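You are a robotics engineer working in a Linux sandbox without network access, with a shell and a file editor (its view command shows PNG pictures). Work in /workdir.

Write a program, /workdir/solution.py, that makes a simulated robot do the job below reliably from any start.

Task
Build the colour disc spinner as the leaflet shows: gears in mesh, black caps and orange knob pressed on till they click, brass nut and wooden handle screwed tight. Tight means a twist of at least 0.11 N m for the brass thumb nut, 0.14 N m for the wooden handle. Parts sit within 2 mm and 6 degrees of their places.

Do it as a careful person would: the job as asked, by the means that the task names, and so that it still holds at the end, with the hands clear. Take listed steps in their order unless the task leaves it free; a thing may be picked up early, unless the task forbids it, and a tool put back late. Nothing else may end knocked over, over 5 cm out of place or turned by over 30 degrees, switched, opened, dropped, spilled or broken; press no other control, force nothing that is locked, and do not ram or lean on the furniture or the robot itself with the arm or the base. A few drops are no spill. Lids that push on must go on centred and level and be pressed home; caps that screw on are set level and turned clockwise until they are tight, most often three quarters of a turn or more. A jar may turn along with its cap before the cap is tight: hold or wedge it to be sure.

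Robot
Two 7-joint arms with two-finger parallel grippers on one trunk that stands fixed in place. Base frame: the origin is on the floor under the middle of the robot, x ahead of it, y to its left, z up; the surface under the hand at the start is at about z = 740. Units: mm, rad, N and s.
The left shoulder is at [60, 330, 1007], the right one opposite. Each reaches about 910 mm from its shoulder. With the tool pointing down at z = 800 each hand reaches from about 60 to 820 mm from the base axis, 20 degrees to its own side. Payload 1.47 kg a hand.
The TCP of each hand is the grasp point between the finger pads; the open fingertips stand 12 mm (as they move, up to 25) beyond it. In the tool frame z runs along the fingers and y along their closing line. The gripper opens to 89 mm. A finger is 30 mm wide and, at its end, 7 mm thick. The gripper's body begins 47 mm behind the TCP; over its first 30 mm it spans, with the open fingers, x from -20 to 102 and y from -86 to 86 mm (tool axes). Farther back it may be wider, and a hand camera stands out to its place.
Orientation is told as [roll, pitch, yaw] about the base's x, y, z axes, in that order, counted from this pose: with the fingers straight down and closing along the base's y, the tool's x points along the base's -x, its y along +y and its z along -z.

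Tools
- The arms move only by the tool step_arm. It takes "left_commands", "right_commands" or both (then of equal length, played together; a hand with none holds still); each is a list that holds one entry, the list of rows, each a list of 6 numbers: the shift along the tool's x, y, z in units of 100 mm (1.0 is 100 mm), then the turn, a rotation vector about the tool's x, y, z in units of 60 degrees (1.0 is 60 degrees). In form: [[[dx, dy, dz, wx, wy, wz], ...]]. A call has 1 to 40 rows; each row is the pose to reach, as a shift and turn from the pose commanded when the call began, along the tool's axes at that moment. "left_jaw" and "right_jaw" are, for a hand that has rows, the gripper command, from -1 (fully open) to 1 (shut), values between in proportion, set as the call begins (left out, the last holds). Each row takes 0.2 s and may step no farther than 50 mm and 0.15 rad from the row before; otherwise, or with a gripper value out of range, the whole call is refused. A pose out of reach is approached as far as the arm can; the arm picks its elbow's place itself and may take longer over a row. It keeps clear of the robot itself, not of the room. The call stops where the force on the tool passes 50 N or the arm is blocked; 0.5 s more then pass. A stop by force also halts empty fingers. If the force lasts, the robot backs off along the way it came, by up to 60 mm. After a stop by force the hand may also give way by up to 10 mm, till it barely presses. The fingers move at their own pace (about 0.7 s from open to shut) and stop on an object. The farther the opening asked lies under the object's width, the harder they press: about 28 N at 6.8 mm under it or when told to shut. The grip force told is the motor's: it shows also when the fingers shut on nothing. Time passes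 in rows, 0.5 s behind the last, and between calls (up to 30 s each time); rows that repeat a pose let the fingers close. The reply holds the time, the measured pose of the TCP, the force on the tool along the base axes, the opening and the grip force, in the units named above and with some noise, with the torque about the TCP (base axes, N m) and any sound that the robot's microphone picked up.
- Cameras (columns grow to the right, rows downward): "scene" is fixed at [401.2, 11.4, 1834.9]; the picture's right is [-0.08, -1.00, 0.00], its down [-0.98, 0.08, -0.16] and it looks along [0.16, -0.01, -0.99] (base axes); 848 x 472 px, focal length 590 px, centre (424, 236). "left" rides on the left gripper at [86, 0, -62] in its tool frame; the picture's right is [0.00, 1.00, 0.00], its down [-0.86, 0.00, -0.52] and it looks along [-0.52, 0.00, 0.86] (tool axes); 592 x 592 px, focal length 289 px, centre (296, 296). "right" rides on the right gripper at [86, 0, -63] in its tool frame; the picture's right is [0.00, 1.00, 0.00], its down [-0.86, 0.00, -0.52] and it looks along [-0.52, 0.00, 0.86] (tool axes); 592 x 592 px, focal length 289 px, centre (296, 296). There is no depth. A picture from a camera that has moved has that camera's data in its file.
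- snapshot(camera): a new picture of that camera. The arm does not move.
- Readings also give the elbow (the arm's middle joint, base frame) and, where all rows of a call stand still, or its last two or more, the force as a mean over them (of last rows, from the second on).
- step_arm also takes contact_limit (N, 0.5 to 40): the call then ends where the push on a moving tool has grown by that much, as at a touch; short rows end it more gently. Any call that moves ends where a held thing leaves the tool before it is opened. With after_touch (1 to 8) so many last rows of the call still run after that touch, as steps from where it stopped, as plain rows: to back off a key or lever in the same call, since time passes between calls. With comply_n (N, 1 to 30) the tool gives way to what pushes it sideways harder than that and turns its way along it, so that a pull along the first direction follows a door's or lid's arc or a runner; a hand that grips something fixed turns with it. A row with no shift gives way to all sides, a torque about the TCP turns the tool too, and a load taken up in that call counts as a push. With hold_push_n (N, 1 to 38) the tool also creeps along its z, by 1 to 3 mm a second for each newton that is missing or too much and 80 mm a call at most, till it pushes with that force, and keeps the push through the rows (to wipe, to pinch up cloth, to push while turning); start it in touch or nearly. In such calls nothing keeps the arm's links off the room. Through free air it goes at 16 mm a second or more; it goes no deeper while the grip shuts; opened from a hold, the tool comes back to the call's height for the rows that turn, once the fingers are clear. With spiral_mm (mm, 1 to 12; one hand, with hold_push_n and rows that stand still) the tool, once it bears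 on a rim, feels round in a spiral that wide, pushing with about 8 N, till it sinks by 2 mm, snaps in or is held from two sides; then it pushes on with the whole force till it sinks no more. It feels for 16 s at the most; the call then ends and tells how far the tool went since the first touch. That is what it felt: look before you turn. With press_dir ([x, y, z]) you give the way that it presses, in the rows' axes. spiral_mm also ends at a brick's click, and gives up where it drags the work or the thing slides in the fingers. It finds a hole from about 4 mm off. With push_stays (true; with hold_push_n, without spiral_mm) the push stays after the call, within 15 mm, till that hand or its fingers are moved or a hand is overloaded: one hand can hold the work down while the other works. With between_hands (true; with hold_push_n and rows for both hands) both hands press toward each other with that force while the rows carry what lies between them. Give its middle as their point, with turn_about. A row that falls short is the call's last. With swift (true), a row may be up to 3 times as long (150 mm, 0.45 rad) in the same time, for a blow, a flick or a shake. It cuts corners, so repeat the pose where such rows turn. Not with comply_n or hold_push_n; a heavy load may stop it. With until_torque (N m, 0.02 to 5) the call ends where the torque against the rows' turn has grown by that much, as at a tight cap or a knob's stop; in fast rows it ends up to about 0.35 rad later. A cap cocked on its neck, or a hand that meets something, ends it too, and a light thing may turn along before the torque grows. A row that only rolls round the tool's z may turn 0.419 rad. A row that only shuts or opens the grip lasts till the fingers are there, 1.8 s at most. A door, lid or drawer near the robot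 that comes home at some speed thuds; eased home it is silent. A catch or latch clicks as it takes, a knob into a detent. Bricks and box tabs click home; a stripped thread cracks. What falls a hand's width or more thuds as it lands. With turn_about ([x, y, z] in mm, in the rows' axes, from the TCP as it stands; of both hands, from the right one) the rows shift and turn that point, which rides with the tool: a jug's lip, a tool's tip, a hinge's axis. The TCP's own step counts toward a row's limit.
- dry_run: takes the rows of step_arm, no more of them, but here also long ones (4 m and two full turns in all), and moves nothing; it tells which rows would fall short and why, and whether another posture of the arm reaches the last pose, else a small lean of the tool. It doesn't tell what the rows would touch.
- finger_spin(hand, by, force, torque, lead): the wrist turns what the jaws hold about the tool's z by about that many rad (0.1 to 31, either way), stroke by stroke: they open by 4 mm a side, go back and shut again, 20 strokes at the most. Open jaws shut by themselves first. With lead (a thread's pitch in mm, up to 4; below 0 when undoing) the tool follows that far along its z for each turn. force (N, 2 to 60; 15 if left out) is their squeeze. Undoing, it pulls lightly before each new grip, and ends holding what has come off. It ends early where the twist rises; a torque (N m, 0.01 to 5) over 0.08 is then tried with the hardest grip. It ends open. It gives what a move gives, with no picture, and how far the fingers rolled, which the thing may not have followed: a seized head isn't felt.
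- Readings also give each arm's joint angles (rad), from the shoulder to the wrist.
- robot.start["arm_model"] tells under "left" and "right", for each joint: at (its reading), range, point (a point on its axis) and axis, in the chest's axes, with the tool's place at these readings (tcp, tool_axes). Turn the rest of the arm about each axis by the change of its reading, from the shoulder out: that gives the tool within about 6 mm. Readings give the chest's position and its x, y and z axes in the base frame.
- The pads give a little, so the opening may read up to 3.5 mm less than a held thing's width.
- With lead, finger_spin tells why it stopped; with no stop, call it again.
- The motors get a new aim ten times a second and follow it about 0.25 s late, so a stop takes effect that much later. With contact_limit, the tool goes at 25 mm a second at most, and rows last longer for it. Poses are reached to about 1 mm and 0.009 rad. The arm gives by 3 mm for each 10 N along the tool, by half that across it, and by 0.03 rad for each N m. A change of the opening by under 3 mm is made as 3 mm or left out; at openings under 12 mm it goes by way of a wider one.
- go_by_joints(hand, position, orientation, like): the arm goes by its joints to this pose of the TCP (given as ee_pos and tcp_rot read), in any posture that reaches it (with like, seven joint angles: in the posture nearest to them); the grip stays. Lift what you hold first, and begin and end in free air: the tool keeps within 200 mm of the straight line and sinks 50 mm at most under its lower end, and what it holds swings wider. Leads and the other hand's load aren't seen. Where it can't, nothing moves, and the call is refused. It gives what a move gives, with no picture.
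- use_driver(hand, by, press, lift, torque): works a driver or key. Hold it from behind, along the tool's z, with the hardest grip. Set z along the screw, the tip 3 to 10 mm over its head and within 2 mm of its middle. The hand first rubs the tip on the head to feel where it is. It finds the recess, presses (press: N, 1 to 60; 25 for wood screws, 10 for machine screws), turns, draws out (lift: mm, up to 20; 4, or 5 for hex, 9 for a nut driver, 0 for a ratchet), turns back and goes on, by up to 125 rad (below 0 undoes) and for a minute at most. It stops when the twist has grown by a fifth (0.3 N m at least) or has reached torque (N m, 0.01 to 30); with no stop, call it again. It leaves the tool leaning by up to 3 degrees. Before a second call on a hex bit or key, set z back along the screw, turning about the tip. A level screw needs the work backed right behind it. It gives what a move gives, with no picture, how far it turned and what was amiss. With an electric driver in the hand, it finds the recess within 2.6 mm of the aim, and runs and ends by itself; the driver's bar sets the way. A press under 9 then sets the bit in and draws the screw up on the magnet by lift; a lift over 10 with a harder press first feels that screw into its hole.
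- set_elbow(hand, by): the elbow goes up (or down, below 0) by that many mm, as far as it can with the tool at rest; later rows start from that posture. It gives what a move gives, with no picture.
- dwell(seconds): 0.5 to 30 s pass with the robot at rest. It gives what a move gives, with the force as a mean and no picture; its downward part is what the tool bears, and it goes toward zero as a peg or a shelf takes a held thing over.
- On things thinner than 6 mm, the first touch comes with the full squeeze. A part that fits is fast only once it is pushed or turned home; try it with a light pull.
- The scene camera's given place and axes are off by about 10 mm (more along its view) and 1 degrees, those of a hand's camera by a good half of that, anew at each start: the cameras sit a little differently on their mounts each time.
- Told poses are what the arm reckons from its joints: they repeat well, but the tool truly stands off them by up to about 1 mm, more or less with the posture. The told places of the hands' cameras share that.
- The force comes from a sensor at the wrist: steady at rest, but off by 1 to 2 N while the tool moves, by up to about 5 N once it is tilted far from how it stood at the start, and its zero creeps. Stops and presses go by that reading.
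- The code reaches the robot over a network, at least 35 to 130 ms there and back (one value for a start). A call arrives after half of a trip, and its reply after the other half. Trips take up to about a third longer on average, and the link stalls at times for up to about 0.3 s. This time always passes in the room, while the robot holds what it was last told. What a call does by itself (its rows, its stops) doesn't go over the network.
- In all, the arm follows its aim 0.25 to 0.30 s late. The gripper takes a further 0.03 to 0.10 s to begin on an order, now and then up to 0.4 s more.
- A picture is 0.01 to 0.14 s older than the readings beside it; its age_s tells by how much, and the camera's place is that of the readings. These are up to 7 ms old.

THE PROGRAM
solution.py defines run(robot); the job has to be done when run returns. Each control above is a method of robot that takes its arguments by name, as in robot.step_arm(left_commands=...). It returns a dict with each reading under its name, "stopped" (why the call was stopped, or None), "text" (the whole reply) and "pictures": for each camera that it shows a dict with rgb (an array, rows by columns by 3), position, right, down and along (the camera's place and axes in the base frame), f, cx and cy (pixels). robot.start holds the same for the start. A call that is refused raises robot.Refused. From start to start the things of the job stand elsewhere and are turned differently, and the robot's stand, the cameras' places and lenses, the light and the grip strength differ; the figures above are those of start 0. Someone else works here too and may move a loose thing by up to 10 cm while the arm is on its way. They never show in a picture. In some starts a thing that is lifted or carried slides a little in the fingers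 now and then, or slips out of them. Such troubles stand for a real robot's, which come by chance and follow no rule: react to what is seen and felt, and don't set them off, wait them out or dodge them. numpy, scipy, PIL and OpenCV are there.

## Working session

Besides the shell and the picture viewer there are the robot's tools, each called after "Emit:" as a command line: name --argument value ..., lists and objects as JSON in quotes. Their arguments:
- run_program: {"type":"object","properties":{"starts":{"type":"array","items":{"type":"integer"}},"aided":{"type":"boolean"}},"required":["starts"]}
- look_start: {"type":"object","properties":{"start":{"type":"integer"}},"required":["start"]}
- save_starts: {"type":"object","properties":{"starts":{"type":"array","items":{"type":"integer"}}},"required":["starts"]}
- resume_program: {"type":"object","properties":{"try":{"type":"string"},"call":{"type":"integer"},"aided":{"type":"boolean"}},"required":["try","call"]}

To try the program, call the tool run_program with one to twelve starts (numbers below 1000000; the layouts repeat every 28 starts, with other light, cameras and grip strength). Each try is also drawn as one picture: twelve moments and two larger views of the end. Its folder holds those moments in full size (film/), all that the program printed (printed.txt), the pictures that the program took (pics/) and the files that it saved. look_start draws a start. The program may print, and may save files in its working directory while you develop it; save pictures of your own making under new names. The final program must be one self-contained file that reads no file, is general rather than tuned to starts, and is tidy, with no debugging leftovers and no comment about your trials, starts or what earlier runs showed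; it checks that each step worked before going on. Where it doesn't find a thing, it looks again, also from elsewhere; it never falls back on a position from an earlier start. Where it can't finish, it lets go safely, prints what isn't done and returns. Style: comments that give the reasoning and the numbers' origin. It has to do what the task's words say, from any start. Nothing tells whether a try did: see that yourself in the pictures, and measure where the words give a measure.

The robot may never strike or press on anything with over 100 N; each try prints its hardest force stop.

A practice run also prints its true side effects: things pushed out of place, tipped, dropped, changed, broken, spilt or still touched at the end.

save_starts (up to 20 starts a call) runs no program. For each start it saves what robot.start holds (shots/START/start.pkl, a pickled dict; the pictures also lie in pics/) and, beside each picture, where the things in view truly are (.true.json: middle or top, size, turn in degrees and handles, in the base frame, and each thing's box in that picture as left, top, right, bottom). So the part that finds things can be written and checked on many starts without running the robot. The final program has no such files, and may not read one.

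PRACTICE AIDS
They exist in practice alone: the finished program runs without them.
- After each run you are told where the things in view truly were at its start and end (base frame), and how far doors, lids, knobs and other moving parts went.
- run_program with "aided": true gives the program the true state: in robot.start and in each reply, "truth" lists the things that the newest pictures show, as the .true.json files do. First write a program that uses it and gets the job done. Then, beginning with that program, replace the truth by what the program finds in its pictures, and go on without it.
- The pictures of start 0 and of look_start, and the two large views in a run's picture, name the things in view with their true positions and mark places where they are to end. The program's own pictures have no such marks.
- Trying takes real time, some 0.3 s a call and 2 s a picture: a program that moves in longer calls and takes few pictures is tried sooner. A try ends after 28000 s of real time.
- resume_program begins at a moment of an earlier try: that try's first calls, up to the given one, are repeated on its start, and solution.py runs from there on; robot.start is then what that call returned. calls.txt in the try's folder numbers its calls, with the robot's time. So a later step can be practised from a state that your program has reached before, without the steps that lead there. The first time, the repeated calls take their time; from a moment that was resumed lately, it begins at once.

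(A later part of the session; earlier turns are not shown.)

```bash
cd /workdir; cat runs/015_start0/printed.txt | cut -c1-330 | sed -n '1,60p' | grep -v '^ *\[' | head -50; tail -42 runs/015_start0/solution.py | head -40
```

```text
    spinner base [371.0, 0.0, 793.0] 90.0 0 [740.0, 846.0]
    wooden handle [751.0, -392.0, 769.0] 60.0 90 [756.0, 781.0]
   lying [0.43, 0.75]
at: t=35.4 p=[ 750.3 -391.6  784.2] rot=[ -0.11   0.   150.11] gap=40.0 F=[0.1 0.1 0.3] T=[0.01 0.02 0.01] j7=0.108 ('', [])
grip: t=36.4 p=[ 750.3 -391.6  784.2] rot=[ -0.11   0.   149.6 ] gap=25.5 F=[0.  0.1 0.3] T=[0. 0. 0.] j7=0.117 ('', [])
tilted: t=46.5 p=[ 371.5 -272.   837.6] rot=[  0.17  86.   -79.93] gap=25.5 F=[0.2 1.1 0.9] T=[-0.16 -0.02  0.03] j7=-1.897 ('', [])
set: t=48.5 p=[ 371.7 -272.6  788.6] rot=[  0.8  85.6 -79.3] gap=25.5 F=[-0.1  1.3  1.5] T=[-0.21  0.01  0.  ] j7=-1.958 ('touch', [])
up: t=54.4 p=[ 369.9 -260.7  900. ] rot=[  0.34   0.11 -79.81] gap=45.3 F=[ 0.  -0.2 -0.1] T=[0.03 0.01 0.01] j7=-1.073 ('', [])
    wooden handle [371.0, -262.0, 777.0] -168.0 0 [740.0, 815.0]
grip: t=59.5 p=[ 370.1 -261.7  815.2] rot=[ -0.11   0.   -30.02] gap=26.0 F=[ 0.  -0.2  0.4] T=[0.   0.01 0.  ] j7=-1.785 ('', [])
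G [ 0.   -0.09 75.01] [  0.17   0.06 -57.3 ] 0.523496857537955 B [370.94  -0.23 740.  ]
touch: t=65.2 p=[ 372.  -122.   851.2] rot=[  0.29   0.23 -29.91] gap=26.0 F=[ 0.1 -0.3  0.7] T=[-0.03  0.02 -0.01] j7=-1.724 ('touch', [])
  rel [0.91 0.63 1.2 ]
spin: t=129.1 p=[ 370.6 -122.4  847.8] rot=[-0.92  0.11 59.7 ] gap=38.4 F=[ 0.  -0.1  0. ] T=[0.03 0.02 0.01] j7=2.669 ('', ['fingers rolled: 20.42', 'strokes: 7'])
    wooden handle [371.0, -122.0, 800.0] 113.0 0 [763.0, 838.0]
spin: t=153.3 p=[ 369.5 -121.4  847.4] rot=[ -0.06   0.52 120.49] gap=38.4 F=[ 0.1 -0.2  0. ] T=[0.04 0.03 0.01] j7=1.606 ('the twist at the wrist rose to the torque asked for', ['fingers rolled: 2.304', 'strokes: 3', 'stopped: the twist at the wrist rose to the torque asked for'])
    wooden handle [370.0, -122.0, 800.0] -62.0 0 [762.0, 837.0]
    black axle cap [529.0, -362.0, 749.0] -76.0 90 [738.0, 760.0]
   lying [0.75, 0.69]
at: t=171.7 p=[ 539.2 -360.   767.3] rot=[   0.     -9.97 -165.99] gap=31.3 F=[-0.9  0.2  3.5] T=[0.03 0.09 0.01] j7=-0.51 ('', [])
grip: t=172.9 p=[ 539.4 -359.9  767.6] rot=[   0.     -9.68 -165.87] gap=17.9 F=[ 1.5 -0.3  2.6] T=[ 0.04  0.02 -0.01] j7=-0.51 ('', [])
tilted: t=180.9 p=[ 372.9 -273.4  822.3] rot=[ -0.46  68.07 -80.39] gap=17.9 F=[0.  1.  0.8] T=[-0.14 -0.01  0.02] j7=-2.264 ('', [])
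set: t=183.3 p=[ 372.4 -274.   763.6] rot=[ -0.46  68.01 -80.39] gap=17.9 F=[-0.1  0.8  1.7] T=[-0.14  0.01  0.02] j7=-2.318 ('touch', [])
up: t=188.5 p=[ 370.1 -260.9  900.1] rot=[  0.11   0.4  -80.1 ] gap=38.0 F=[-0.1 -0.2  0.1] T=[0.03 0.   0.01] j7=-1.319 ('', [])
    black axle cap [370.0, -261.0, 747.0] -69.0 0 [740.0, 754.0]
grip: t=194.1 p=[ 369.7 -260.8  767.8] rot=[  0.11   0.11 -30.08] gap=17.7 F=[ 0.  -0.3  0. ] T=[0.06 0.01 0.  ] j7=-2.316 ('', [])
G [-1.13 -0.04 28.63] [  0.37   0.01 -57.29] 0.7459258718523668 B [370.65  -0.33 740.  ]
touch: t=200.9 p=[370.  -35.4 832.4] rot=[ 0.17  0.29 -9.97] gap=17.7 F=[ 0.6 -0.2  0.7] T=[0.01 0.01 0.01] j7=-2.26 ('touch', [])
  rel [ 0.63 -0.2  -8.73]
push 5: t=202.8 p=[370.  -35.2 832.3] rot=[  0.29   0.23 -10.08] gap=17.7 F=[ 1.2 -1.6  4.5] T=[0.   0.   0.01] j7=-2.257 ('', [])
  rel [0.67 0.05 0.67]
push 10: t=204.6 p=[370.1 -35.6 831.1] rot=[ 0.29  0.11 -9.91] gap=17.7 F=[-0.5 -3.3  9. ] T=[-0.03  0.03 -0.08] j7=-2.257 ('', ['heard: snap'])
  rel [ 0.83 -0.35 -0.53]
push 15: t=206.4 p=[370.  -35.6 831. ] rot=[  0.17   0.   -10.03] gap=17.7 F=[-2.3 -4.9 13.5] T=[-0.1   0.01 -0.11] j7=-2.255 ('', [])
  rel [ 0.77 -0.42 -0.63]
push 20: t=208.2 p=[370.1 -35.5 830.7] rot=[ 0.17  0.11 -9.91] gap=17.7 F=[-4.1 -7.2 20. ] T=[-0.15  0.09 -0.07] j7=-2.257 ('', [])
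  rel [ 0.82 -0.31 -0.93]
push 28: t=210.0 p=[371.4 -35.6 821.3] rot=[  0.4    0.   -10.03] gap=17.7 F=[-2.9 -8.6 21.7] T=[-0.13  0.06 -0.05] j7=-2.272 ('', [])
  rel [  2.19  -0.31 -10.33]
    black axle cap [371.0, -35.0, 810.0] -49.0 0 [803.0, 817.0]
    brass thumb nut [646.0, -437.0, 763.0] 16.0 0 [756.0, 771.0]
grip: t=222.6 p=[ 646.9 -438.   784.3] rot=[ -0.23  -0.11 -30.02] gap=0.0 F=[ 0.  -0.2  0.1] T=[0.03 0.01 0.  ] j7=-2.979 ('', [])
G [ 2.55  0.   33.44] [  0.    0.  -57.3] 0.1566111481242576 B [371.18  -0.18 740.  ]
touch: t=230.6 p=[375.   81.3 870.7] rot=[  0.29   0.   -10.03] gap=0.0 F=[-0.1 -0.4  0.4] T=[0.05 0.02 0.01] j7=-2.044 ('touch', [])
  rel [ 0.55  0.09 -8.74]
spin: t=232.7 p=[375.1  81.4 870.7] rot=[  0.29   0.   -10.03] gap=0.0 F=[ 0.  -0.1  0. ] T=[0.03 0.02 0.01] j7=-2.042 ('the jaws are shut, and hold nothing', ['fingers rolled: 0.0', 'strokes: 0', 'stopped: the jaws are shut, and hold nothing'])
    brass thumb nut [739.0, -419.0, 763.0] 41.0 0 [756.0, 771.0]
in gap: t=250.5 p=[ 690.  -467.1  773.1] rot=[-0.23 -0.11  0.17] gap=0.0 F=[0.2 0.  0.1] T=[0.01 0.03 0.  ] j7=2.562 ('', [])
pushed: t=252.3 p=[ 690.5 -438.5  774.3] rot=[-0.4  -0.11  0.17] gap=0.0 F=[ 1.3 -2.7  2. ] T=[-0.01  0.    0.  ] j7=2.602 ('', [])
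    H.move(T.shifted(UP*60));rp(H,'tilted');print(joints_pts(H)[5][0]-H.pose.p);snap(H,'tilted_'+K.name[-3:])
    H.move(T.shifted(UP*10));H.move(T.shifted(-UP*5),contact_limit=3);rp(H,'set');print((H.pose@G).p,(H.pose@G).tilt/DEG)
    H.set_gap(w+20);H.shift(UP*100);H.move(Pose(S+UP*900,attitude(yaw*DEG)));rp(H,'up')
    v=snap(H,'stood_'+K.name[-3:]);t=one(H.link,K.name.split()[-1],S+UP*750,ts=v.truth)
    return fit(K.shape,tpose(t),[v],[2,2,.01,1e-4,1e-4,1e-4]).pose
def topgrip(H,K,P,depth,yaw):
    pick(H,P.p,P.p[2]+K.height-depth,K.grip_width,yaw);return Pose([0,0,pad_end(K.grip_width)+.8-depth+K.height],DOWN)
def over(H,K,G,B,x,z,yaw,name=None,others=()):
    fly(H,at_height(B@vec(x,0,0),max(H.aim.p[2],930)),yaw)
    def at(p):
        R_=turn(swing(attitude(yaw*DEG)@G.axis,UP))@attitude(yaw*DEG); return Pose(p-R_@G.p,R_)
    H.move(at(B@vec(x,0,z+10)));v=snap(H,name);G,s=inhand(K,G,v);B=fitbase(B,[v],[(K.shape,v.tool@G),*others]);print('G',G.p,G.axis/DEG,s,'B',B.p)
    H.move(at(B@vec(x,0,z+2)),step=6);H.move(at(B@vec(x,0,z-12)),contact_limit=3);rp(H,'touch');print('  rel',(H.pose@G).p-B@vec(x,0,z))
    return G,B
def run(robot):
    k,L,R=setup(robot)
    fly(L,[300,450,1000],90)
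    ts=k.call('snapshot',camera='scene')['truth'];B=tpose(one(k,'spinner base',ts=ts))
    fly(R,[700,-380,900],-20);v=snap(R);P=lying(one(k,'handle',ts=v.truth),HANDLE,[v])
    P=tip(R,HANDLE,P,0,0,9,86)
    G=topgrip(R,HANDLE,P,25,-30)
    G,B=over(R,HANDLE,G,B,STUD,TOP[STUD],-30,'h_over')
    for i in range(4):
        r=k.call('finger_spin',hand='right',by=25,force=15,torque=.2,lead=1.25);R.aim=R.pose;rp(R,'spin');one(k,'handle',cam='right')
        if r['stopped']:break
    snap(R,'h_done');R.shift(UP*60)
    fly(R,[480,-340,880],-20);v=snap(R);P=lying(one(k,'cap',[529,-362,749],ts=v.truth),CAP,[v])
    P=tip(R,CAP,P,10,-8,5,68)
    G=topgrip(R,CAP,P,11,-30)
    G,B=over(R,CAP,G,B,AXLE1,TOP[AXLE1],-10,'c_over')
    for f in(5,10,15,20,28):
        R.play([R.aim]*6,hold_push_n=f);rp(R,f'push {f}');print('  rel',(R.pose@G).p-B@vec(AXLE1,0,63))
    R.set_gap(40);snap(R,'c_done');one(k,'cap',R.pose.p,cam='right');R.shift(UP*80)
    fly(R,[600,-420,900],-20);v=snap(R);P=tpose(one(k,'nut',ts=v.truth))
    G=topgrip(R,NUT,P,12,-30)
    G,B=over(R,NUT,G,B,AXLE3,TOP[AXLE3],-10,'n_over')
    for i in range(4):
        r=k.call('finger_spin',hand='right',by=25,force=15,torque=.16,lead=1.0);R.aim=R.pose;rp(R,'spin');one(k,'nut',cam='right')
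        if r['stopped']:break
    snap(R,'n_done');R.shift(UP*60)
```

```bash
cd /workdir; ls; ls src dev tmp; wc -l src/*.py; cat src/10_geometry.py src/20_camera.py
```

```text
dev
pics
runs
shots
solution.py
src
start0
tmp
dev:
build.sh
data.py
full.py
lib0.py
py
sheet.py
x2.py
x_more.py
x_motion.py
x_vis.py
xb.sh

src:
10_geometry.py
20_camera.py
30_shapes.py
35_kit.py
40_find.py
50_hand.py
55_room.py
60_grasp.py

tmp:
a.png
a.py
all0.pkl
all1.pkl
all10.pkl
all11.pkl
all12.pkl
all13.pkl
all14.pkl
all15.pkl
all16.pkl
all17.pkl
all18.pkl
all19.pkl
all2.pkl
all20.pkl
all21.pkl
all22.pkl
all23.pkl
all24.pkl
all25.pkl
all26.pkl
all27.pkl
all3.pkl
all4.pkl
all5.pkl
all6.pkl
all7.pkl
all8.pkl
all9.pkl
b.png
b.py
ba.py
ba2.py
big0.pkl
big1.pkl
big10.pkl
big11.pkl
big12.pkl
big13.pkl
big14.pkl
big15.pkl
big16.pkl
big17.pkl
big18.pkl
big19.pkl
big2.pkl
big20.pkl
big21.pkl
big22.pkl
big23.pkl
big24.pkl
big25.pkl
big26.pkl
big27.pkl
big3.pkl
big4.pkl
big5.pkl
big6.pkl
big7.pkl
big8.pkl
big9.pkl
c.py
cal.py
cams.py
crop.py
crops.py
d.py
dims.py
dims2.py
e.py
f.py
fing.py
fing2.py
fing3.py
fingfit.pkl
furn0.pkl
furn1.pkl
furn10.pkl
furn11.pkl
furn12.pkl
furn13.pkl
furn14.pkl
furn15.pkl
furn16.pkl
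furn17.pkl
furn18.pkl
furn19.pkl
furn2.pkl
furn20.pkl
furn21.pkl
furn22.pkl
furn23.pkl
furn24.pkl
furn25.pkl
furn26.pkl
furn27.pkl
furn3.pkl
furn4.pkl
furn5.pkl
furn6.pkl
furn7.pkl
furn8.pkl
furn9.pkl
kin.py
kin2.py
mounts.pkl
run.txt
s.png
s2.png
t1.py
t2.py
t3.py
tab.py
tri.py
truths.pkl
  110 src/10_geometry.py
  268 src/20_camera.py
  165 src/30_shapes.py
  100 src/35_kit.py
  187 src/40_find.py
  145 src/50_hand.py
   64 src/55_room.py
  144 src/60_grasp.py
 1183 total
from functools import cache, cached_property

import cv2
import numpy as np
from scipy import ndimage
from scipy.spatial.transform import Rotation

# ---------------------------------------------------------------------------------------------
# Geometry. Lengths are in mm; angles are in rad unless a name or a comment says degrees.
# ---------------------------------------------------------------------------------------------

X, Y, UP = np.eye(3)
DEG = np.pi / 180
TABLE = 740.0


def vec(*numbers):
    return np.array(numbers, float)


def norm(v):
    return np.linalg.norm(v, axis=-1)


def unit(v):
    return v / np.maximum(norm(v), 1e-12)[..., None]


def flat(v):
    return v * vec(1, 1, 0)


def at_height(p, z):
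    return vec(p[0], p[1], z)


def heading(angle):
    """The level unit vector(s) at this angle about the vertical."""
    return np.stack([np.cos(angle), np.sin(angle), np.zeros_like(angle)], -1)


def bearing(v):
    return np.arctan2(v[1], v[0])


def wrap(angle, period=2 * np.pi):
    return (angle + period / 2) % period - period / 2


def grid(spans, step):
    """All points of a grid that reaches spans = (x, y, z) to either side of zero."""
    ticks = [np.arange(-round(s / step), round(s / step) + 1) * step for s in spans]
    return np.stack(np.meshgrid(*ticks), -1).reshape(-1, 3)


def turn(rotation_vector):
    return cv2.Rodrigues(np.asarray(rotation_vector, float))[0]


def turn_vector(R):
    return Rotation.from_matrix(R).as_rotvec()


def angle_between(a, b):
    return np.arccos(np.clip(unit(a) @ unit(b), -1, 1))


def swing(a, b):
    """The rotation vector of the shortest turn that takes direction a to direction b."""
    axis = np.cross(a, b)
    if norm(axis) < 1e-9:
        axis = np.cross(a, X if abs(a[0]) < 0.9 else Y)
    return unit(axis) * angle_between(a, b)


class Pose:
    """A frame: its origin p and its axes, the columns of R."""

    def __init__(self, p, R=np.eye(3)):
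        self.p, self.R = np.array(p, float), np.array(R, float)

    def __matmul__(self, other):
        if isinstance(other, Pose):
            return Pose(self @ other.p, self.R @ other.R)
        return np.asarray(other, float) @ self.R.T + self.p

    def inverse(self):
        return Pose(-self.p @ self.R, self.R.T)

    def local(self, points):
        return (points - self.p) @ self.R

    def shifted(self, shift):
        return Pose(self.p + shift, self.R)

    def turned(self, rotation_vector, about=None):
        Q, about = turn(rotation_vector), self.p if about is None else about
        return Pose(about + Q @ (self.p - about), Q @ self.R)

    @property
    def axis(self):
        return self.R[:, 2]

    @property
    def yaw(self):
        return bearing(self.R[:, 0])

    @property
    def tilt(self):
        return angle_between(self.axis, UP)


# ---------------------------------------------------------------------------------------------
# The gripper's shape and the hand cameras
# ---------------------------------------------------------------------------------------------

WIDE = 88.8                      # the full opening
DOWN = np.diag([-1.0, 1.0, -1.0])  # tool axes at roll = pitch = yaw = 0
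LOOK = 31.05 * DEG               # the camera's line of sight leans this far toward the fingers
MOUNT = Pose([86, 0, -62.5], np.array([[0, -np.cos(LOOK), -np.sin(LOOK)], [1, 0, 0],
                                       [0, -np.sin(LOOK), np.cos(LOOK)]]))


def pad_end(gap):
    """How far the pads reach beyond the TCP. Each finger swings on 55 mm links, which gives the
    stated 12 mm (open) to 25 mm (nearly shut); the metal stands 0.8 mm beyond the pad."""
    return -30.67 + np.sqrt(55 ** 2 - (gap / 2 - 8.8) ** 2)


class Box:
    def __init__(self, low, high):
        self.low, self.high = np.minimum(low, high), np.maximum(low, high)

    def hides(self, eye, points):
        ray = points - eye + 1e-9
        a, b = (self.low - eye) / ray, (self.high - eye) / ray
        return np.maximum(np.minimum(a, b).max(-1), 0) < np.minimum(np.maximum(a, b).min(-1), 1)

    def distance(self, points):
        """Distance to the box, below 0 inside it."""
        d = np.maximum(self.low - points, points - self.high)
        return norm(np.maximum(d, 0)) + np.minimum(d.max(-1), 0)


class Drum:
    """An upright cylinder of radius r from z0 to z1, with its axis at (x, 0)."""

    def __init__(self, r, z0, z1, x=0.0):
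        self.r, self.z0, self.z1, self.x = r, z0, z1, x

    def hides(self, eye, points, skin=0.15):
        ray, e = points - eye + 1e-9, eye[:2] - (self.x, 0)
        a, b = (ray[:, :2] ** 2).sum(1), ray[:, :2] @ e
        root = np.sqrt(np.maximum(b * b - a * (e @ e - (self.r - skin) ** 2), 0))
        s, t = (self.z0 + skin - eye[2]) / ray[:, 2], (self.z1 - skin - eye[2]) / ray[:, 2]
        enter = np.maximum(np.maximum((-b - root) / a, np.minimum(s, t)), 0)
        return enter < np.minimum(np.minimum((-b + root) / a, np.maximum(s, t)), 1)

    def distance(self, points):
        d = np.stack([np.hypot(points[..., 0] - self.x, points[..., 1]) - self.r,
                      np.maximum(self.z0 - points[..., 2], points[..., 2] - self.z1)], -1)
        return norm(np.maximum(d, 0)) + np.minimum(d.max(-1), 0)


def gripper_boxes(gap):
    """The gripper in its own frame, as one stack of boxes: fingertip, finger and links of each
    side, then the body."""
    end, y = pad_end(gap) + 0.8, gap / 2
    side = np.array([[(-16, y, end), (16, y + 7.5, end - 16)],
                     [(-16, y, end - 16), (16, y + 14, end - 36)],
                     [(-18, y, end - 36), (18, y + 26, end - 56)],
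                     [(-18, min(y, 10), end - 50), (18, y + 42, -47)]])
    corners = np.r_[side, side * (1, -1, 1), [[(-38, -50, -47), (38, 50, -160)]]]
    return Box(corners[:, 0], corners[:, 1])


class View:
    """One picture of a hand's camera, with the tool's pose and opening when it was taken."""

    def __init__(self, picture, tool, gap, mount, gains=1.0):
        self.rgb = cv2.GaussianBlur(np.asarray(picture["rgb"], np.float32), (0, 0), 0.7)
        burnt = np.clip((self.rgb.min(2, keepdims=True) - 225) / 25, 0, 1)  # white has no cast
        self.rgb *= gains + (1 - gains) * burnt
        self.f, self.centre = picture["f"], vec(picture["cx"], picture["cy"]) - 0.5
        self.tool, self.gap, self.camera = tool, gap, tool @ mount
        self.gripper, self.tints = gripper_boxes(gap), {}

    def project(self, points):
        c = self.camera.local(points)
        return c[..., :2] / np.maximum(c[..., 2:], 1.0) * self.f + self.centre

    def rays(self, pixels):
        d = (np.asarray(pixels, float) - self.centre) / self.f
        return np.concatenate([d, np.ones_like(d[..., :1])], -1) @ self.camera.R.T

    def ground(self, pixels, z):
        """Where the pixels' rays meet the level plane at height z."""
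        ray = self.rays(pixels)
        return self.camera.p + ray * ((z - self.camera.p[2]) / np.minimum(ray[..., 2:], -1e-3))

    def sample(self, pixels, image=None):
        image = self.rgb if image is None else image
        spots = np.asarray(pixels, np.float32).reshape(-1, 2)
        count = len(spots)
        spots = np.resize(spots, (count // 512 + 1, 512, 2))    # remap wants them as a picture
        out = cv2.remap(image, spots, None, cv2.INTER_LINEAR, borderMode=cv2.BORDER_REPLICATE)
        return out.reshape((-1,) + image.shape[2:])[:count].reshape(pixels.shape[:-1]
                                                                    + image.shape[2:])

    def sees(self, points, margin=0.8):
        """Which points are in the picture and not behind the gripper."""
        ok = (np.abs(self.project(points) - self.centre) < self.centre - 4).all(-1)
        eye, local = self.tool.local(self.camera.p), self.tool.local(points)
        boxes = Box(self.gripper.low - margin, self.gripper.high + margin)
        return ok & ~boxes.hides(eye, local[:, None]).any(1)

    def across(self, points, tangents):
        """The pixels of edge points, the edges' normals in the picture, and how many pixels the
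        points go along these normals per mm of shift in the room."""
        pixels = self.project(points)
        along = self.project(points + 0.01 * tangents) - pixels
        normals = unit(along[:, ::-1] * (1, -1))
        c = self.camera.local(points)
        slope = np.c_[normals, -(normals * c[:, :2]).sum(1) / c[:, 2]] * self.f / c[:, 2:]
        return pixels, normals, slope @ self.camera.R.T

    def find_edges(self, pixels, normals, reach, brighter=False):
        """Looks along the normals for the colour step nearest to each pixel, up to reach pixels
        off. Gives its offset and its steepness (grey levels a pixel; 0 where there is none).
        With brighter, only steps from dark to bright count."""
        s = np.arange(-np.ceil(reach) - 1.5, np.ceil(reach) + 1.6, 0.5)
        line = self.sample(pixels[:, None] + normals[:, None] * s[:, None])
        step, s = line[:, 2:] - line[:, :-2], s[1:-1]
        slope = np.maximum(step.mean(-1), 0) if brighter else norm(step) / np.sqrt(3)
        middle = slope[:, 2:-2]
        peak = (middle >= slope[:, 1:-3]) & (middle >= slope[:, 3:-1])
        worth = peak * np.sqrt(middle) * np.exp(-0.5 * (s[2:-2] / reach) ** 2)
        rows, k = np.arange(len(pixels)), worth.argmax(1) + 2
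        top = slope[rows, k]
        around = np.maximum(slope[rows[:, None], k[:, None] + np.arange(-2, 3)]
                            - 0.6 * top[:, None], 1e-6)
        offset = s[k] + around @ np.arange(-1, 1.1, 0.5) / around.sum(1)
        return offset, top * (worth.max(1) > 0)

    @cached_property
    def open_pixels(self):
        """1 for the pixels that show the room, 0 for those that show the gripper."""
        size = len(self.rgb)
        pixels = np.stack(np.meshgrid(*[np.arange(1.5, size, 4)] * 2), -1).reshape(-1, 2)
        seen = self.sees(self.camera.p + 300 * self.rays(pixels), 1.5).reshape(size // 4, -1)
        return cv2.resize(seen.astype(np.float32), (size, size))

    @cached_property
    def edge_maps(self):
        return edge_maps(self.rgb).astype(np.float16)

    def indices(self, points, shifts):
        """The numbers of the pixels that show these points, one row for each shift of them."""
        c, s = np.float32(self.camera.local(points)).T, np.float32(shifts @ self.camera.R).T
        scale, size = np.float32(self.f) / np.maximum(c[2] + s[2, :, None], 1), len(self.rgb)
        u, v = (np.clip((c[i] + s[i, :, None]) * scale + np.float32(self.centre[i] + 0.5),
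                        0, size - 1).astype(np.int32) for i in (0, 1))
        return v * size + u

    def edge_support(self, points, tangents, shifts):
        """For each shift of these edge points, the sum of the edge maps under them."""
        normals = self.across(points, tangents)[1]
        channel = np.rint(np.arctan2(normals[:, 1], normals[:, 0]) * 8 / np.pi).astype(int) % 8
        return self.edge_maps.take(self.indices(points, shifts) * 8 + channel).sum(1, dtype=np.float32)

    def tint(self, colours):
        if repr(colours) not in self.tints:
            self.tints[repr(colours)] = likeness(self.rgb, colours)
        return self.tints[repr(colours)]


def clearness(slope):
    """0 for the steepness of a picture's grain (under 1.5 grey levels a pixel), 1 for an edge."""
    return np.clip((slope - 1.5) / 5, 0, 1)


def edge_maps(image):
    """For each pixel and each of 8 directions: whether an edge with that normal runs within
    about 1.5 pixels. Clutter, which has edges of all directions, counts for little."""
    gx, gy = (cv2.Sobel(image, cv2.CV_32F, *d, scale=1 / 8).reshape(*image.shape[:2], -1)
              for d in ((1, 0), (0, 1)))
    a, b = (gx * gx - gy * gy).mean(2), 2 * (gx * gy).mean(2)
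    power, square = np.hypot(a, b) + 1e-6, np.ones((3, 3), np.uint8)
    ridge = clearness(np.sqrt(power)) * (power > 0.6 * cv2.dilate(power, square))
    maps = [ridge * np.maximum((a * float(np.cos(t)) + b * float(np.sin(t))) / power, 0) ** 2
            for t in np.arange(8) * np.pi / 4]
    maps = np.stack([cv2.GaussianBlur(cv2.dilate(m, square), (0, 0), 0.8) for m in maps], -1)
    return maps - 0.7 * maps.mean(-1, keepdims=True)


def likeness(rgb, colours):
    """1 for pixels within one of these colour ranges, falling to 0 beyond them. A range is one of
    hue (degrees) and saturation or, with None for the hue, one of greys, by their brightness
    relative to the picture's median."""
    hue, saturation, value = cv2.split(cv2.cvtColor(np.float32(rgb), cv2.COLOR_RGB2HSV))

    def within(x, bounds, fade):
        return np.clip(1 - np.maximum(bounds[0] - x, x - bounds[1]) / fade, 0, 1)

    return np.float32(np.max([
        within(wrap(hue - np.mean(hues), 360) + np.mean(hues), hues, 6) * within(saturation, span, 0.2)
        if hues else within(saturation, (0, 0.1), 0.35) * within(value / np.median(value), span, 0.3)
        for hues, span in colours], 0))


def white_balance(pictures):
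    """Gains that undo a camera's colour cast: they give the table top, which fills most of these
    pictures, the ratio of red, green and blue that it has on average over many cameras."""
    rgb = np.float32(np.vstack([p["rgb"][::4, ::4] for p in pictures]))
    wood = rgb[(likeness(rgb, [((20, 32), (0.35, 0.55))]) > 0.5) & (rgb.max(2) < 250)]
    return np.float32(vec(1.35, 1, 0.72) / np.median(wood / wood[:, 1:2], 0))


def finger_edges(gap):
    """Straight edges of the dark fingers that stand against the room in the hand's own picture,
    in the tool frame: points, tangents and the directions away from the finger."""
    end, y = pad_end(gap), gap / 2
    lines = [((-14.92, y, end - 30), (-14.92, y, end - 7), (-1, -1, 0), 24),    # pad, far side
             ((-8, y, end - 0.05), (8, y, end - 0.05), (0, -1, 1), 16),         # pad, end
             ((14, y + 3, end + 0.51), (14, y + 5.3, end + 0.51), (1, 0, 1), 6),   # metal, end
             ((16, y + 6.61, end - 13), (16, y + 6.61, end - 6), (1, 1, 0), 10)]   # metal, outside
    if gap < 50:                 # the camera then looks at the finger's outer face instead
        lines.pop()
    rows = [np.r_[np.add(a, np.subtract(b, a) * t), unit(np.subtract(b, a)), out]
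            for a, b, out, count in lines for t in np.linspace(0, 1, count)]
    both = np.r_[rows, rows * np.tile([1, -1, 1], 3)]
    return both[:, :3], both[:, 3:6], both[:, 6:]


def calibrate(shots):
    """Finds where a hand's camera really sits from its pictures of its own fingers. The told
    mount can be off by over 10 mm. Errors that remain vanish at the fingertips, where it counts.
    shots: (picture, opening) pairs; those of one opening are averaged to even out the room."""
    views = []
    for gap in {round(g) for _, g in shots}:
        same = [(p, g) for p, g in shots if round(g) == gap]
        picture = dict(same[0][0], rgb=np.mean([p["rgb"] for p, _ in same], 0))
        views.append(View(picture, Pose([0, 0, 0]), np.mean([g for _, g in same]), MOUNT))

    def outward(view):
        points, tangents, out = finger_edges(view.gap)
        pixels, normals, slope = view.across(points, tangents)
        sign = np.sign((slope * out).sum(1))[:, None]
        return points, pixels, normals * sign, slope * sign

    best = np.zeros(3)
    for span, step in ((24, 1.5), (1.5, 0.5)):        # coarse to fine over the camera's place
        shifts = best + grid([span] * 3, step)
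        score = 0
        for view in views:
            points, _, normals, _ = outward(view)
            points, normals = points[::3], normals[::3] * step * 1.3
            grey = cv2.GaussianBlur(np.log(view.rgb.mean(2) + 20), (0, 0), step)
            pixels = view.project(points - shifts[:, None])
            rise = view.sample(pixels + normals, grey) - view.sample(pixels - normals, grey)
            score = score + np.minimum(rise, 0.5).sum(1)
        best = shifts[np.argmax(score)]
    # Unknowns: shift, turn, and how far blur makes the bright side creep over an edge (pixels).
    mount, x = MOUNT.shifted(best), np.zeros(7)
    stiffness = np.diag(1 / vec(10, 10, 10, 0.006, 0.006, 0.006, 0.2) ** 2)
    for reach in (3, 2, 2, 1.5, 1.5):
        H, g = stiffness.copy(), -stiffness @ x
        for view in views:
            view.camera = mount
            points, pixels, normals, slope = outward(view)
            offset, strength = view.find_edges(pixels, normals, reach, brighter=True)
            offset -= x[6]
            J = np.c_[-slope, -np.cross(points - mount.p, slope), np.ones(len(points))]
            w = (strength > 3) / (0.4 ** 2 + (offset / reach * 1.5) ** 2)
            H, g = H + J.T @ (J * w[:, None]), g + J.T @ (w * offset)
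        d = np.linalg.solve(H, g)
        mount, x = mount.shifted(d[:3]).turned(d[3:6]), x + d
    return mount
```

```bash
cd /workdir; cat src/30_shapes.py src/35_kit.py
```

```text
# ---------------------------------------------------------------------------------------------
# The kit's shapes, and fitting their edges to pictures
# ---------------------------------------------------------------------------------------------

def circle(r, z, x=0.0, spacing=1.6):
    """Points and tangents (rows of 6) along a level circle."""
    a = np.linspace(0, 2 * np.pi, int(np.clip(2 * np.pi * r / spacing, 20, 120)), endpoint=False)
    return np.c_[r * heading(a) + vec(x, 0, z), heading(a + np.pi / 2)]


def line(a, b, spacing=1.6):
    """Points and tangents along a straight edge, short of its corners."""
    a, b = np.array(a, float), np.array(b, float)
    count = max(1, int(norm(b - a) / spacing))
    t = (np.arange(count)[:, None] + 1) / (count + 1)
    return np.c_[a + (b - a) * t, np.tile(unit(b - a), (count, 1))]


def rectangle(x, y, z, spacing=1.6):
    corners = [(x, y, z), (-x, y, z), (-x, -y, z), (x, -y, z)]
    return np.vstack([line(corners[i - 1], corners[i], spacing) for i in range(4)])


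def teeth(count, z, flank, phase=0.0):
    """The outline of a gear's face. flank: (radius, half width) from a tooth's root to its tip;
    one tooth points along x (plus phase)."""
    root, half = flank[0]
    one = [line((r0, s * w0, z), (r1, s * w1, z), 1.3)
           for (r0, w0), (r1, w1) in zip(flank, flank[1:]) for s in (1, -1)]
    a = np.pi / count
    one.append(np.r_[np.hypot(root, half) * heading(a) + z * UP, heading(a + np.pi / 2)][None])
    one = np.vstack(one).reshape(-1, 2, 3)
    return np.vstack([(one @ turn(UP * (phase + 2 * a * k)).T).reshape(-1, 6)
                      for k in range(count)])


class Shape:
    """A rigid part in its own frame: z up as it sits in the spinner, the origin in the middle of
    its underside. drums give outlines that depend on the line of sight; blocks only hide; a
    rounded rim shows only where it is the outline, on the side away from the eye."""

    def __init__(self, drums, creases, blocks=(), rim=np.zeros((0, 6))):
        self.drums, self.creases, self.solids = drums, np.vstack(creases), [*drums, *blocks]
        self.rim = rim
        self.hull = np.vstack([self.creases] + [circle(d.r, z, d.x) for d in self.solids if isinstance(d, Drum)
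                                                for z in (d.z0, d.z1)])[:, :3]

    def edges(self, pose, view, others=()):
        """The edge points and tangents, in the room, that this view shows. others: (shape, pose)
        of things that may stand in front."""
        eye = pose.local(view.camera.p)
        rows = [self.creases, self.rim[(self.rim[:, :2] * (eye - self.rim[:, :3])[:, :2]).sum(1) < 0]]
        for d in self.drums:
            away = np.hypot(eye[0] - d.x, eye[1])
            if away > d.r:
                for s in (1, -1):
                    a = np.arctan2(eye[1], eye[0] - d.x) + s * np.arccos(d.r / away)
                    foot = d.r * heading(a) + vec(d.x, 0, 0)
                    rows.append(line(foot + d.z0 * UP, foot + d.z1 * UP,
                                     1.6 * norm(eye) / max(away, 0.2 * norm(eye))))
        rows = np.vstack(rows)
        rows = rows[~self.hides(eye, rows[:, :3])]
        points, tangents = pose @ rows[:, :3], rows[:, 3:] @ pose.R.T
        ok = view.sees(points)
        for shape, place in others:
            ok &= ~shape.hides(place.local(view.camera.p), place.local(points))
        return points[ok], tangents[ok]

    def hides(self, eye, points):
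        return np.any([solid.hides(eye, points) for solid in self.solids], 0)

    def distance(self, points):
        return np.min([solid.distance(points) for solid in self.solids], 0)


class Fit:
    """A fitted pose. score is the share of the shape's edges that the pictures bear out, weakest
    that share on its worst side: the corner of a board can pass for half of a part, no more."""

    def __init__(self, pose, spokes=np.zeros((0, 3)), quality=np.zeros(0)):
        self.pose, self.score = pose, quality.sum() / (len(quality) + 10)
        sides = unit(flat(spokes)) @ heading(np.arange(8) * np.pi / 4).T > 0.6
        self.weakest = ((quality @ sides + 5 * self.score) / (sides.sum(0) + 5)).min()


def fit(shape, pose, views, spread, reaches=(3, 2, 1.5, 1), slack=0.5, others=(), frame=np.eye(3),
        pivot=vec(0, 0, 0)):
    """Moves a shape till its edges lie on those in the pictures (robust Gauss-Newton).
    spread: how far the pose may be off, as 3 shifts and 3 turns about the shape's point pivot,
    along the axes of frame. slack: by how many pixels each picture may be off as a whole."""
    stiffness = 1 / np.r_[spread, np.full(2 * len(views), slack)] ** 2
    x = np.zeros(len(stiffness))
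    for reach in (*reaches, None):
        rows, offsets, strengths, spokes = [], [], [], []
        for i, view in enumerate(views):
            points, tangents = shape.edges(pose, view, others)
            if len(points) < 5:
                continue
            pixels, normals, slope = view.across(points, tangents)
            offset, strength = view.find_edges(pixels + x[6 + 2 * i:8 + 2 * i], normals, reach or 1.5)
            J = np.zeros((len(points), len(x)))
            J[:, :6] = np.c_[slope @ frame, np.cross(points - pose @ pivot, slope) @ frame]
            J[:, 6 + 2 * i:8 + 2 * i] = normals
            rows.append(J), offsets.append(offset), strengths.append(strength)
            spokes.append(points - pose @ pivot)
        if not rows:
            return Fit(pose)
        J, offset = np.vstack(rows), np.concatenate(offsets)
        clear = clearness(np.concatenate(strengths))
        if reach is None:
            return Fit(pose, np.vstack(spokes), clear * np.exp(-(offset / 0.9) ** 2))
        d = np.zeros(len(x))
        for scale in (reach, reach / 2, reach / 3):
            # Neighbouring points err alike, so each counts as if it were good to a pixel only.
            w = clear / (1 + ((offset - J @ d) / scale) ** 2) ** 2
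            d = np.linalg.solve(J.T @ (J * w[:, None]) + np.diag(stiffness),
                                J.T @ (w * offset) - stiffness * x)
        x += d
        pose = pose.turned(frame @ d[3:6], pose @ pivot).shifted(frame @ d[:3])


CELLS = grid((11, 11, 0), 1)[:, :2]


def paint(shape, pose, shifts, views, colours, others=()):
    """For each shift of a shape: how well these colours fill its outline, and end there."""
    low, high = shape.hull.min(0), shape.hull.max(0)
    middle, cell = pose @ ((low + high) / 2), (high - low).max() / 15
    total, count = np.zeros(len(shifts)), 0.1
    for view in views:
        eye = view.camera.p
        points = middle + cell * CELLS @ np.linalg.svd([middle - eye])[2][1:]
        inside = shape.hides(pose.local(eye), pose.local(2 * points - eye))
        near = cv2.dilate(np.uint8(inside).reshape(23, 23), np.ones((5, 5), np.uint8)).ravel() > 0
        points, inside = points[near], inside[near]
        seen = view.sample(view.project(points), view.open_pixels) > 0.5
        for other, place in others:       # they hide a cell if they hide what is well in front of it
            seen &= ~other.hides(place.local(eye), place.local(points + unit(eye - points) * 6 * cell))
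        if (seen & inside).any() and (seen & ~inside).any():
            points, inside, weight = points[seen], inside[seen], seen.mean()
            shares = np.where(inside, 1 / inside.sum(), -1 / (~inside).sum())
            total += weight * (view.tint(colours).take(view.indices(points, shifts)) @ shares)
            count += weight
    return total / count


def search(shape, starts, shifts, views, keep=3, others=(), colours=None):
    """Tries each start pose at each shift against the pictures' edge maps and, if given, the
    colours. Gives the keep best poses (one for each start at most), for fit to go on from."""
    found = []
    for pose in starts:
        score, count = np.zeros(len(shifts)), 10
        for view in views:
            points, tangents = shape.edges(pose, view, others)
            stride = len(points) // 90 + 1
            if len(points) >= 5:
                score += view.edge_support(points[::stride], tangents[::stride], shifts)
                count += len(points[::stride])
        score /= count
        if colours:
            score += paint(shape, pose, shifts, views, colours, others)
        found.append((score.max(), pose.shifted(shifts[score.argmax()])))
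    return [pose for _, pose in sorted(found, key=lambda f: -f[0])[:keep]]


class Kind:
    """A kind of thing. Sizes were measured in close pictures; radii are as they appear there,
    about 0.15 mm under the true ones.
    colours:   the ranges that its paint shows (see likeness).
    footprint: half length, half width and corner radius of its outline from above.
    grip:      width of the section that the pads take, and from where to where it runs along z.
    period:    the turn about z after which it fits its place again; 0 if it is round.
    tilts:     the tilts (degrees) at which it rests on a flat top.
    props:     more tilts that it may have where an edge props it up."""

    def __init__(self, name, shape, height, colours, footprint, grip=(0, 0, 0), period=0.0,
                 tilts=(0,), props=(), bore=0.0):
        self.name, self.shape, self.height, self.middle = name, shape, height, UP * height / 2
        self.colours, self.footprint, self.period, self.tilts = colours, footprint, period, tilts
        self.props, (self.grip_width, self.grip_from, self.grip_to) = props, grip
        self.bore = bore              # radius of a hole that is open at the underside alone


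NEUTRAL, WOOD, BLUE = (None, (0, 9)), ((18, 50), (0.38, 1)), ((205, 240), (0.2, 1))


def tube(name, height, colour):
    creases = [circle(r, z) for r in (9.87, 5.0) for z in (0, height)]
    return Kind(name, Shape([Drum(9.87, 0, height)], creases), height, [colour], (10, 10, 10),
                (20, 0, height), tilts=(0, 90), props=(30, 60))


def plug(name, r, height, bevel, bore, colour, footprint):
    """A round part with a hole below and a bevelled top."""
    creases = [circle(r, 0), circle(bore, 0), circle(r - bevel, height)]
    shape = Shape([Drum(r, 0, height - bevel)], creases, [Drum(r - bevel, 1, height)],
                  circle(r, height - bevel))
    return Kind(name, shape, height, [colour], footprint, (round(2 * r), 0, height - bevel),
                tilts=(0, 90, 180), props=(40, 70, 110, 140), bore=bore)


def slab(name, x, y, height, colours, corner=0.0, blocks=()):
    shape = Shape([], [rectangle(x, y, height, 6)], [Box(vec(-x, -y, 0), vec(x, y, height - 0.3)), *blocks])
    return Kind(name, shape, height, colours, (x, y, corner))


# The gears have module 3: a tooth's flank runs from 3.75 mm inside the pitch circle (1.5 mm of
# radius a tooth) to 2.5 mm outside it. The 12-tooth wheels have a gap on their x axis.
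SMALL_FLANK = [(14.15, 1.9), (18, 1.9), (20.5, 0.7)]
CRANK = 34.0                     # the crank pin stands this far out on the red gear's x axis
WHITE = tube("short white spacer", 10, (None, (0.75, 9)))
GREY = tube("tall grey spacer", 20, (None, (0, 1.1)))
CAP = plug("black cap", 8.8, 14, 1.5, 3.05, (None, (0, 0.6)), (9, 9, 9))
KNOB = plug("orange knob", 7.85, 30, 1.8, 3.1, ((22, 30), (0.64, 1)), (15, 8, 2))
NUT = plug("brass nut", 12.8, 15, 2.0, 3.0, ((39, 52), (0.6, 1)), (13, 13, 13))
HANDLE = plug("wooden handle", 12.86, 75, 5.8, 4.05, ((31, 36), (0.38, 0.55)), (37, 13.5, 4))
YELLOW = Kind("yellow double gear", Shape(
    [Drum(9.85, 20, 30)],
    [circle(9.85, 30), circle(4.95, 30), teeth(24, 8, [(32.2, 2.75), (36, 1.87), (38.5, 0.8)]),
     teeth(12, 20, SMALL_FLANK, np.pi / 12)],
    [Drum(36, 0, 8), Drum(18, 8, 20)]),
    30, [((39, 56), (0.65, 1))], (36, 36, 36), (20, 20, 30), np.pi / 6, props=(12, 24))
RED = Kind("red crank gear", Shape(
    [Drum(11.85, 8, 20), Drum(2.9, 8, 21, CRANK)],
    [circle(11.85, 20), circle(4.95, 20), teeth(30, 8, [(41.2, 2.65), (45, 1.8), (47.5, 0.7)])],
    [Drum(45, 0, 8)]),
    20, [((-6, 9), (0.45, 1))], (45, 45, 45), (24, 8, 20), np.pi / 15, props=(10, 20))
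GREEN = Kind("green pinion", Shape(
    [Drum(12.8, 8, 47.5)],
    [circle(12.8, 47.5), circle(5.1, 62), rectangle(7.87, 7.87, 62), circle(5.1, 0),
     teeth(12, 8, SMALL_FLANK, np.pi / 12), teeth(12, 0, SMALL_FLANK, np.pi / 12)],
    [Drum(18, 0, 8), Box(vec(-7.7, -7.7, 40), vec(7.7, 7.7, 61.8))]),
    62, [((95, 140), (0.35, 1))], (18, 18, 18), (26, 8, 47.5), np.pi / 6, (0, 100.5), (20, 75, 90, 115))
DISC = Kind("rainbow disc", Shape(
    [Drum(16, 3, 13.6)], [circle(16, 13.6), circle(53.9, 3), rectangle(8.27, 8.27, 13.6)],
    [Drum(55, 0, 3)]),
    14, [((90, 320), (0.3, 1))], (54, 54, 54), (32, 3, 13.6), np.pi / 2, props=(8, 16))

# In the order in which they are sought: a large part can hold a patch that passes for a small one.
KIT = [RED, DISC, YELLOW, GREEN, HANDLE, KNOB, NUT, CAP, CAP, GREY, WHITE, WHITE]

# The base's x runs from the stud to the long axle. Heights are over its underside.
PLATE = 22.0
STUD, AXLE1, AXLE2, AXLE3 = -122.0, -35.0, 28.0, 82.0
SHOULDER = {AXLE1: 63.0, AXLE2: 63.0, AXLE3: 95.0}      # where 10 mm of steel narrows to 6 mm
TOP = {STUD: 35.0, AXLE1: 72.5, AXLE2: 72.5, AXLE3: 106.0}
BASE = Kind("base", Shape(
    [Drum(3.87, PLATE, TOP[STUD] - 1, STUD)]
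    + [Drum(4.85, PLATE, z, x) for x, z in SHOULDER.items()]
    + [Drum(2.82, z, TOP[x] - 1.5, x) for x, z in SHOULDER.items()],
    [rectangle(144.3, 59.4, PLATE, 5)] + [circle(4.85, z, x) for x, z in SHOULDER.items()],
    [Box(vec(-143, -58, 0), vec(143, 58, PLATE - 0.5))]),
    PLATE, [BLUE], (145, 60, 0))

# What else stands on the table. The cloth in the tray rises to 61 mm. The leaflet is a 420 mm
# wide roof whose printed side leans back by 20 degrees; it is sought by the strip along its foot.
BOARD = slab("board", 115, 110, 16, [((36, 60), (0.15, 0.36))])
TRAY = slab("tray", 149, 99, 25, [NEUTRAL, BLUE], 12, [Box(vec(-135, -80, 25), vec(135, 80, 62))])
SHIRT = slab("shirt", 165, 109, 10, [((22, 34), (0.62, 1))])
LEAFLET = Kind("leaflet", Shape(
    [], [line((-210, 0, 0), (210, 0, 0), 6)] + [line((x, 0, 0), (x, 150, 0), 6) for x in (-210, 210)],
    [Box(vec(-210, 0, -0.3), vec(210, 282, -180))]), 0, [NEUTRAL], (210, 30, 0))
LEAFLET_FACE = Pose([0, -30, 0], turn(X * 70 * DEG))
```

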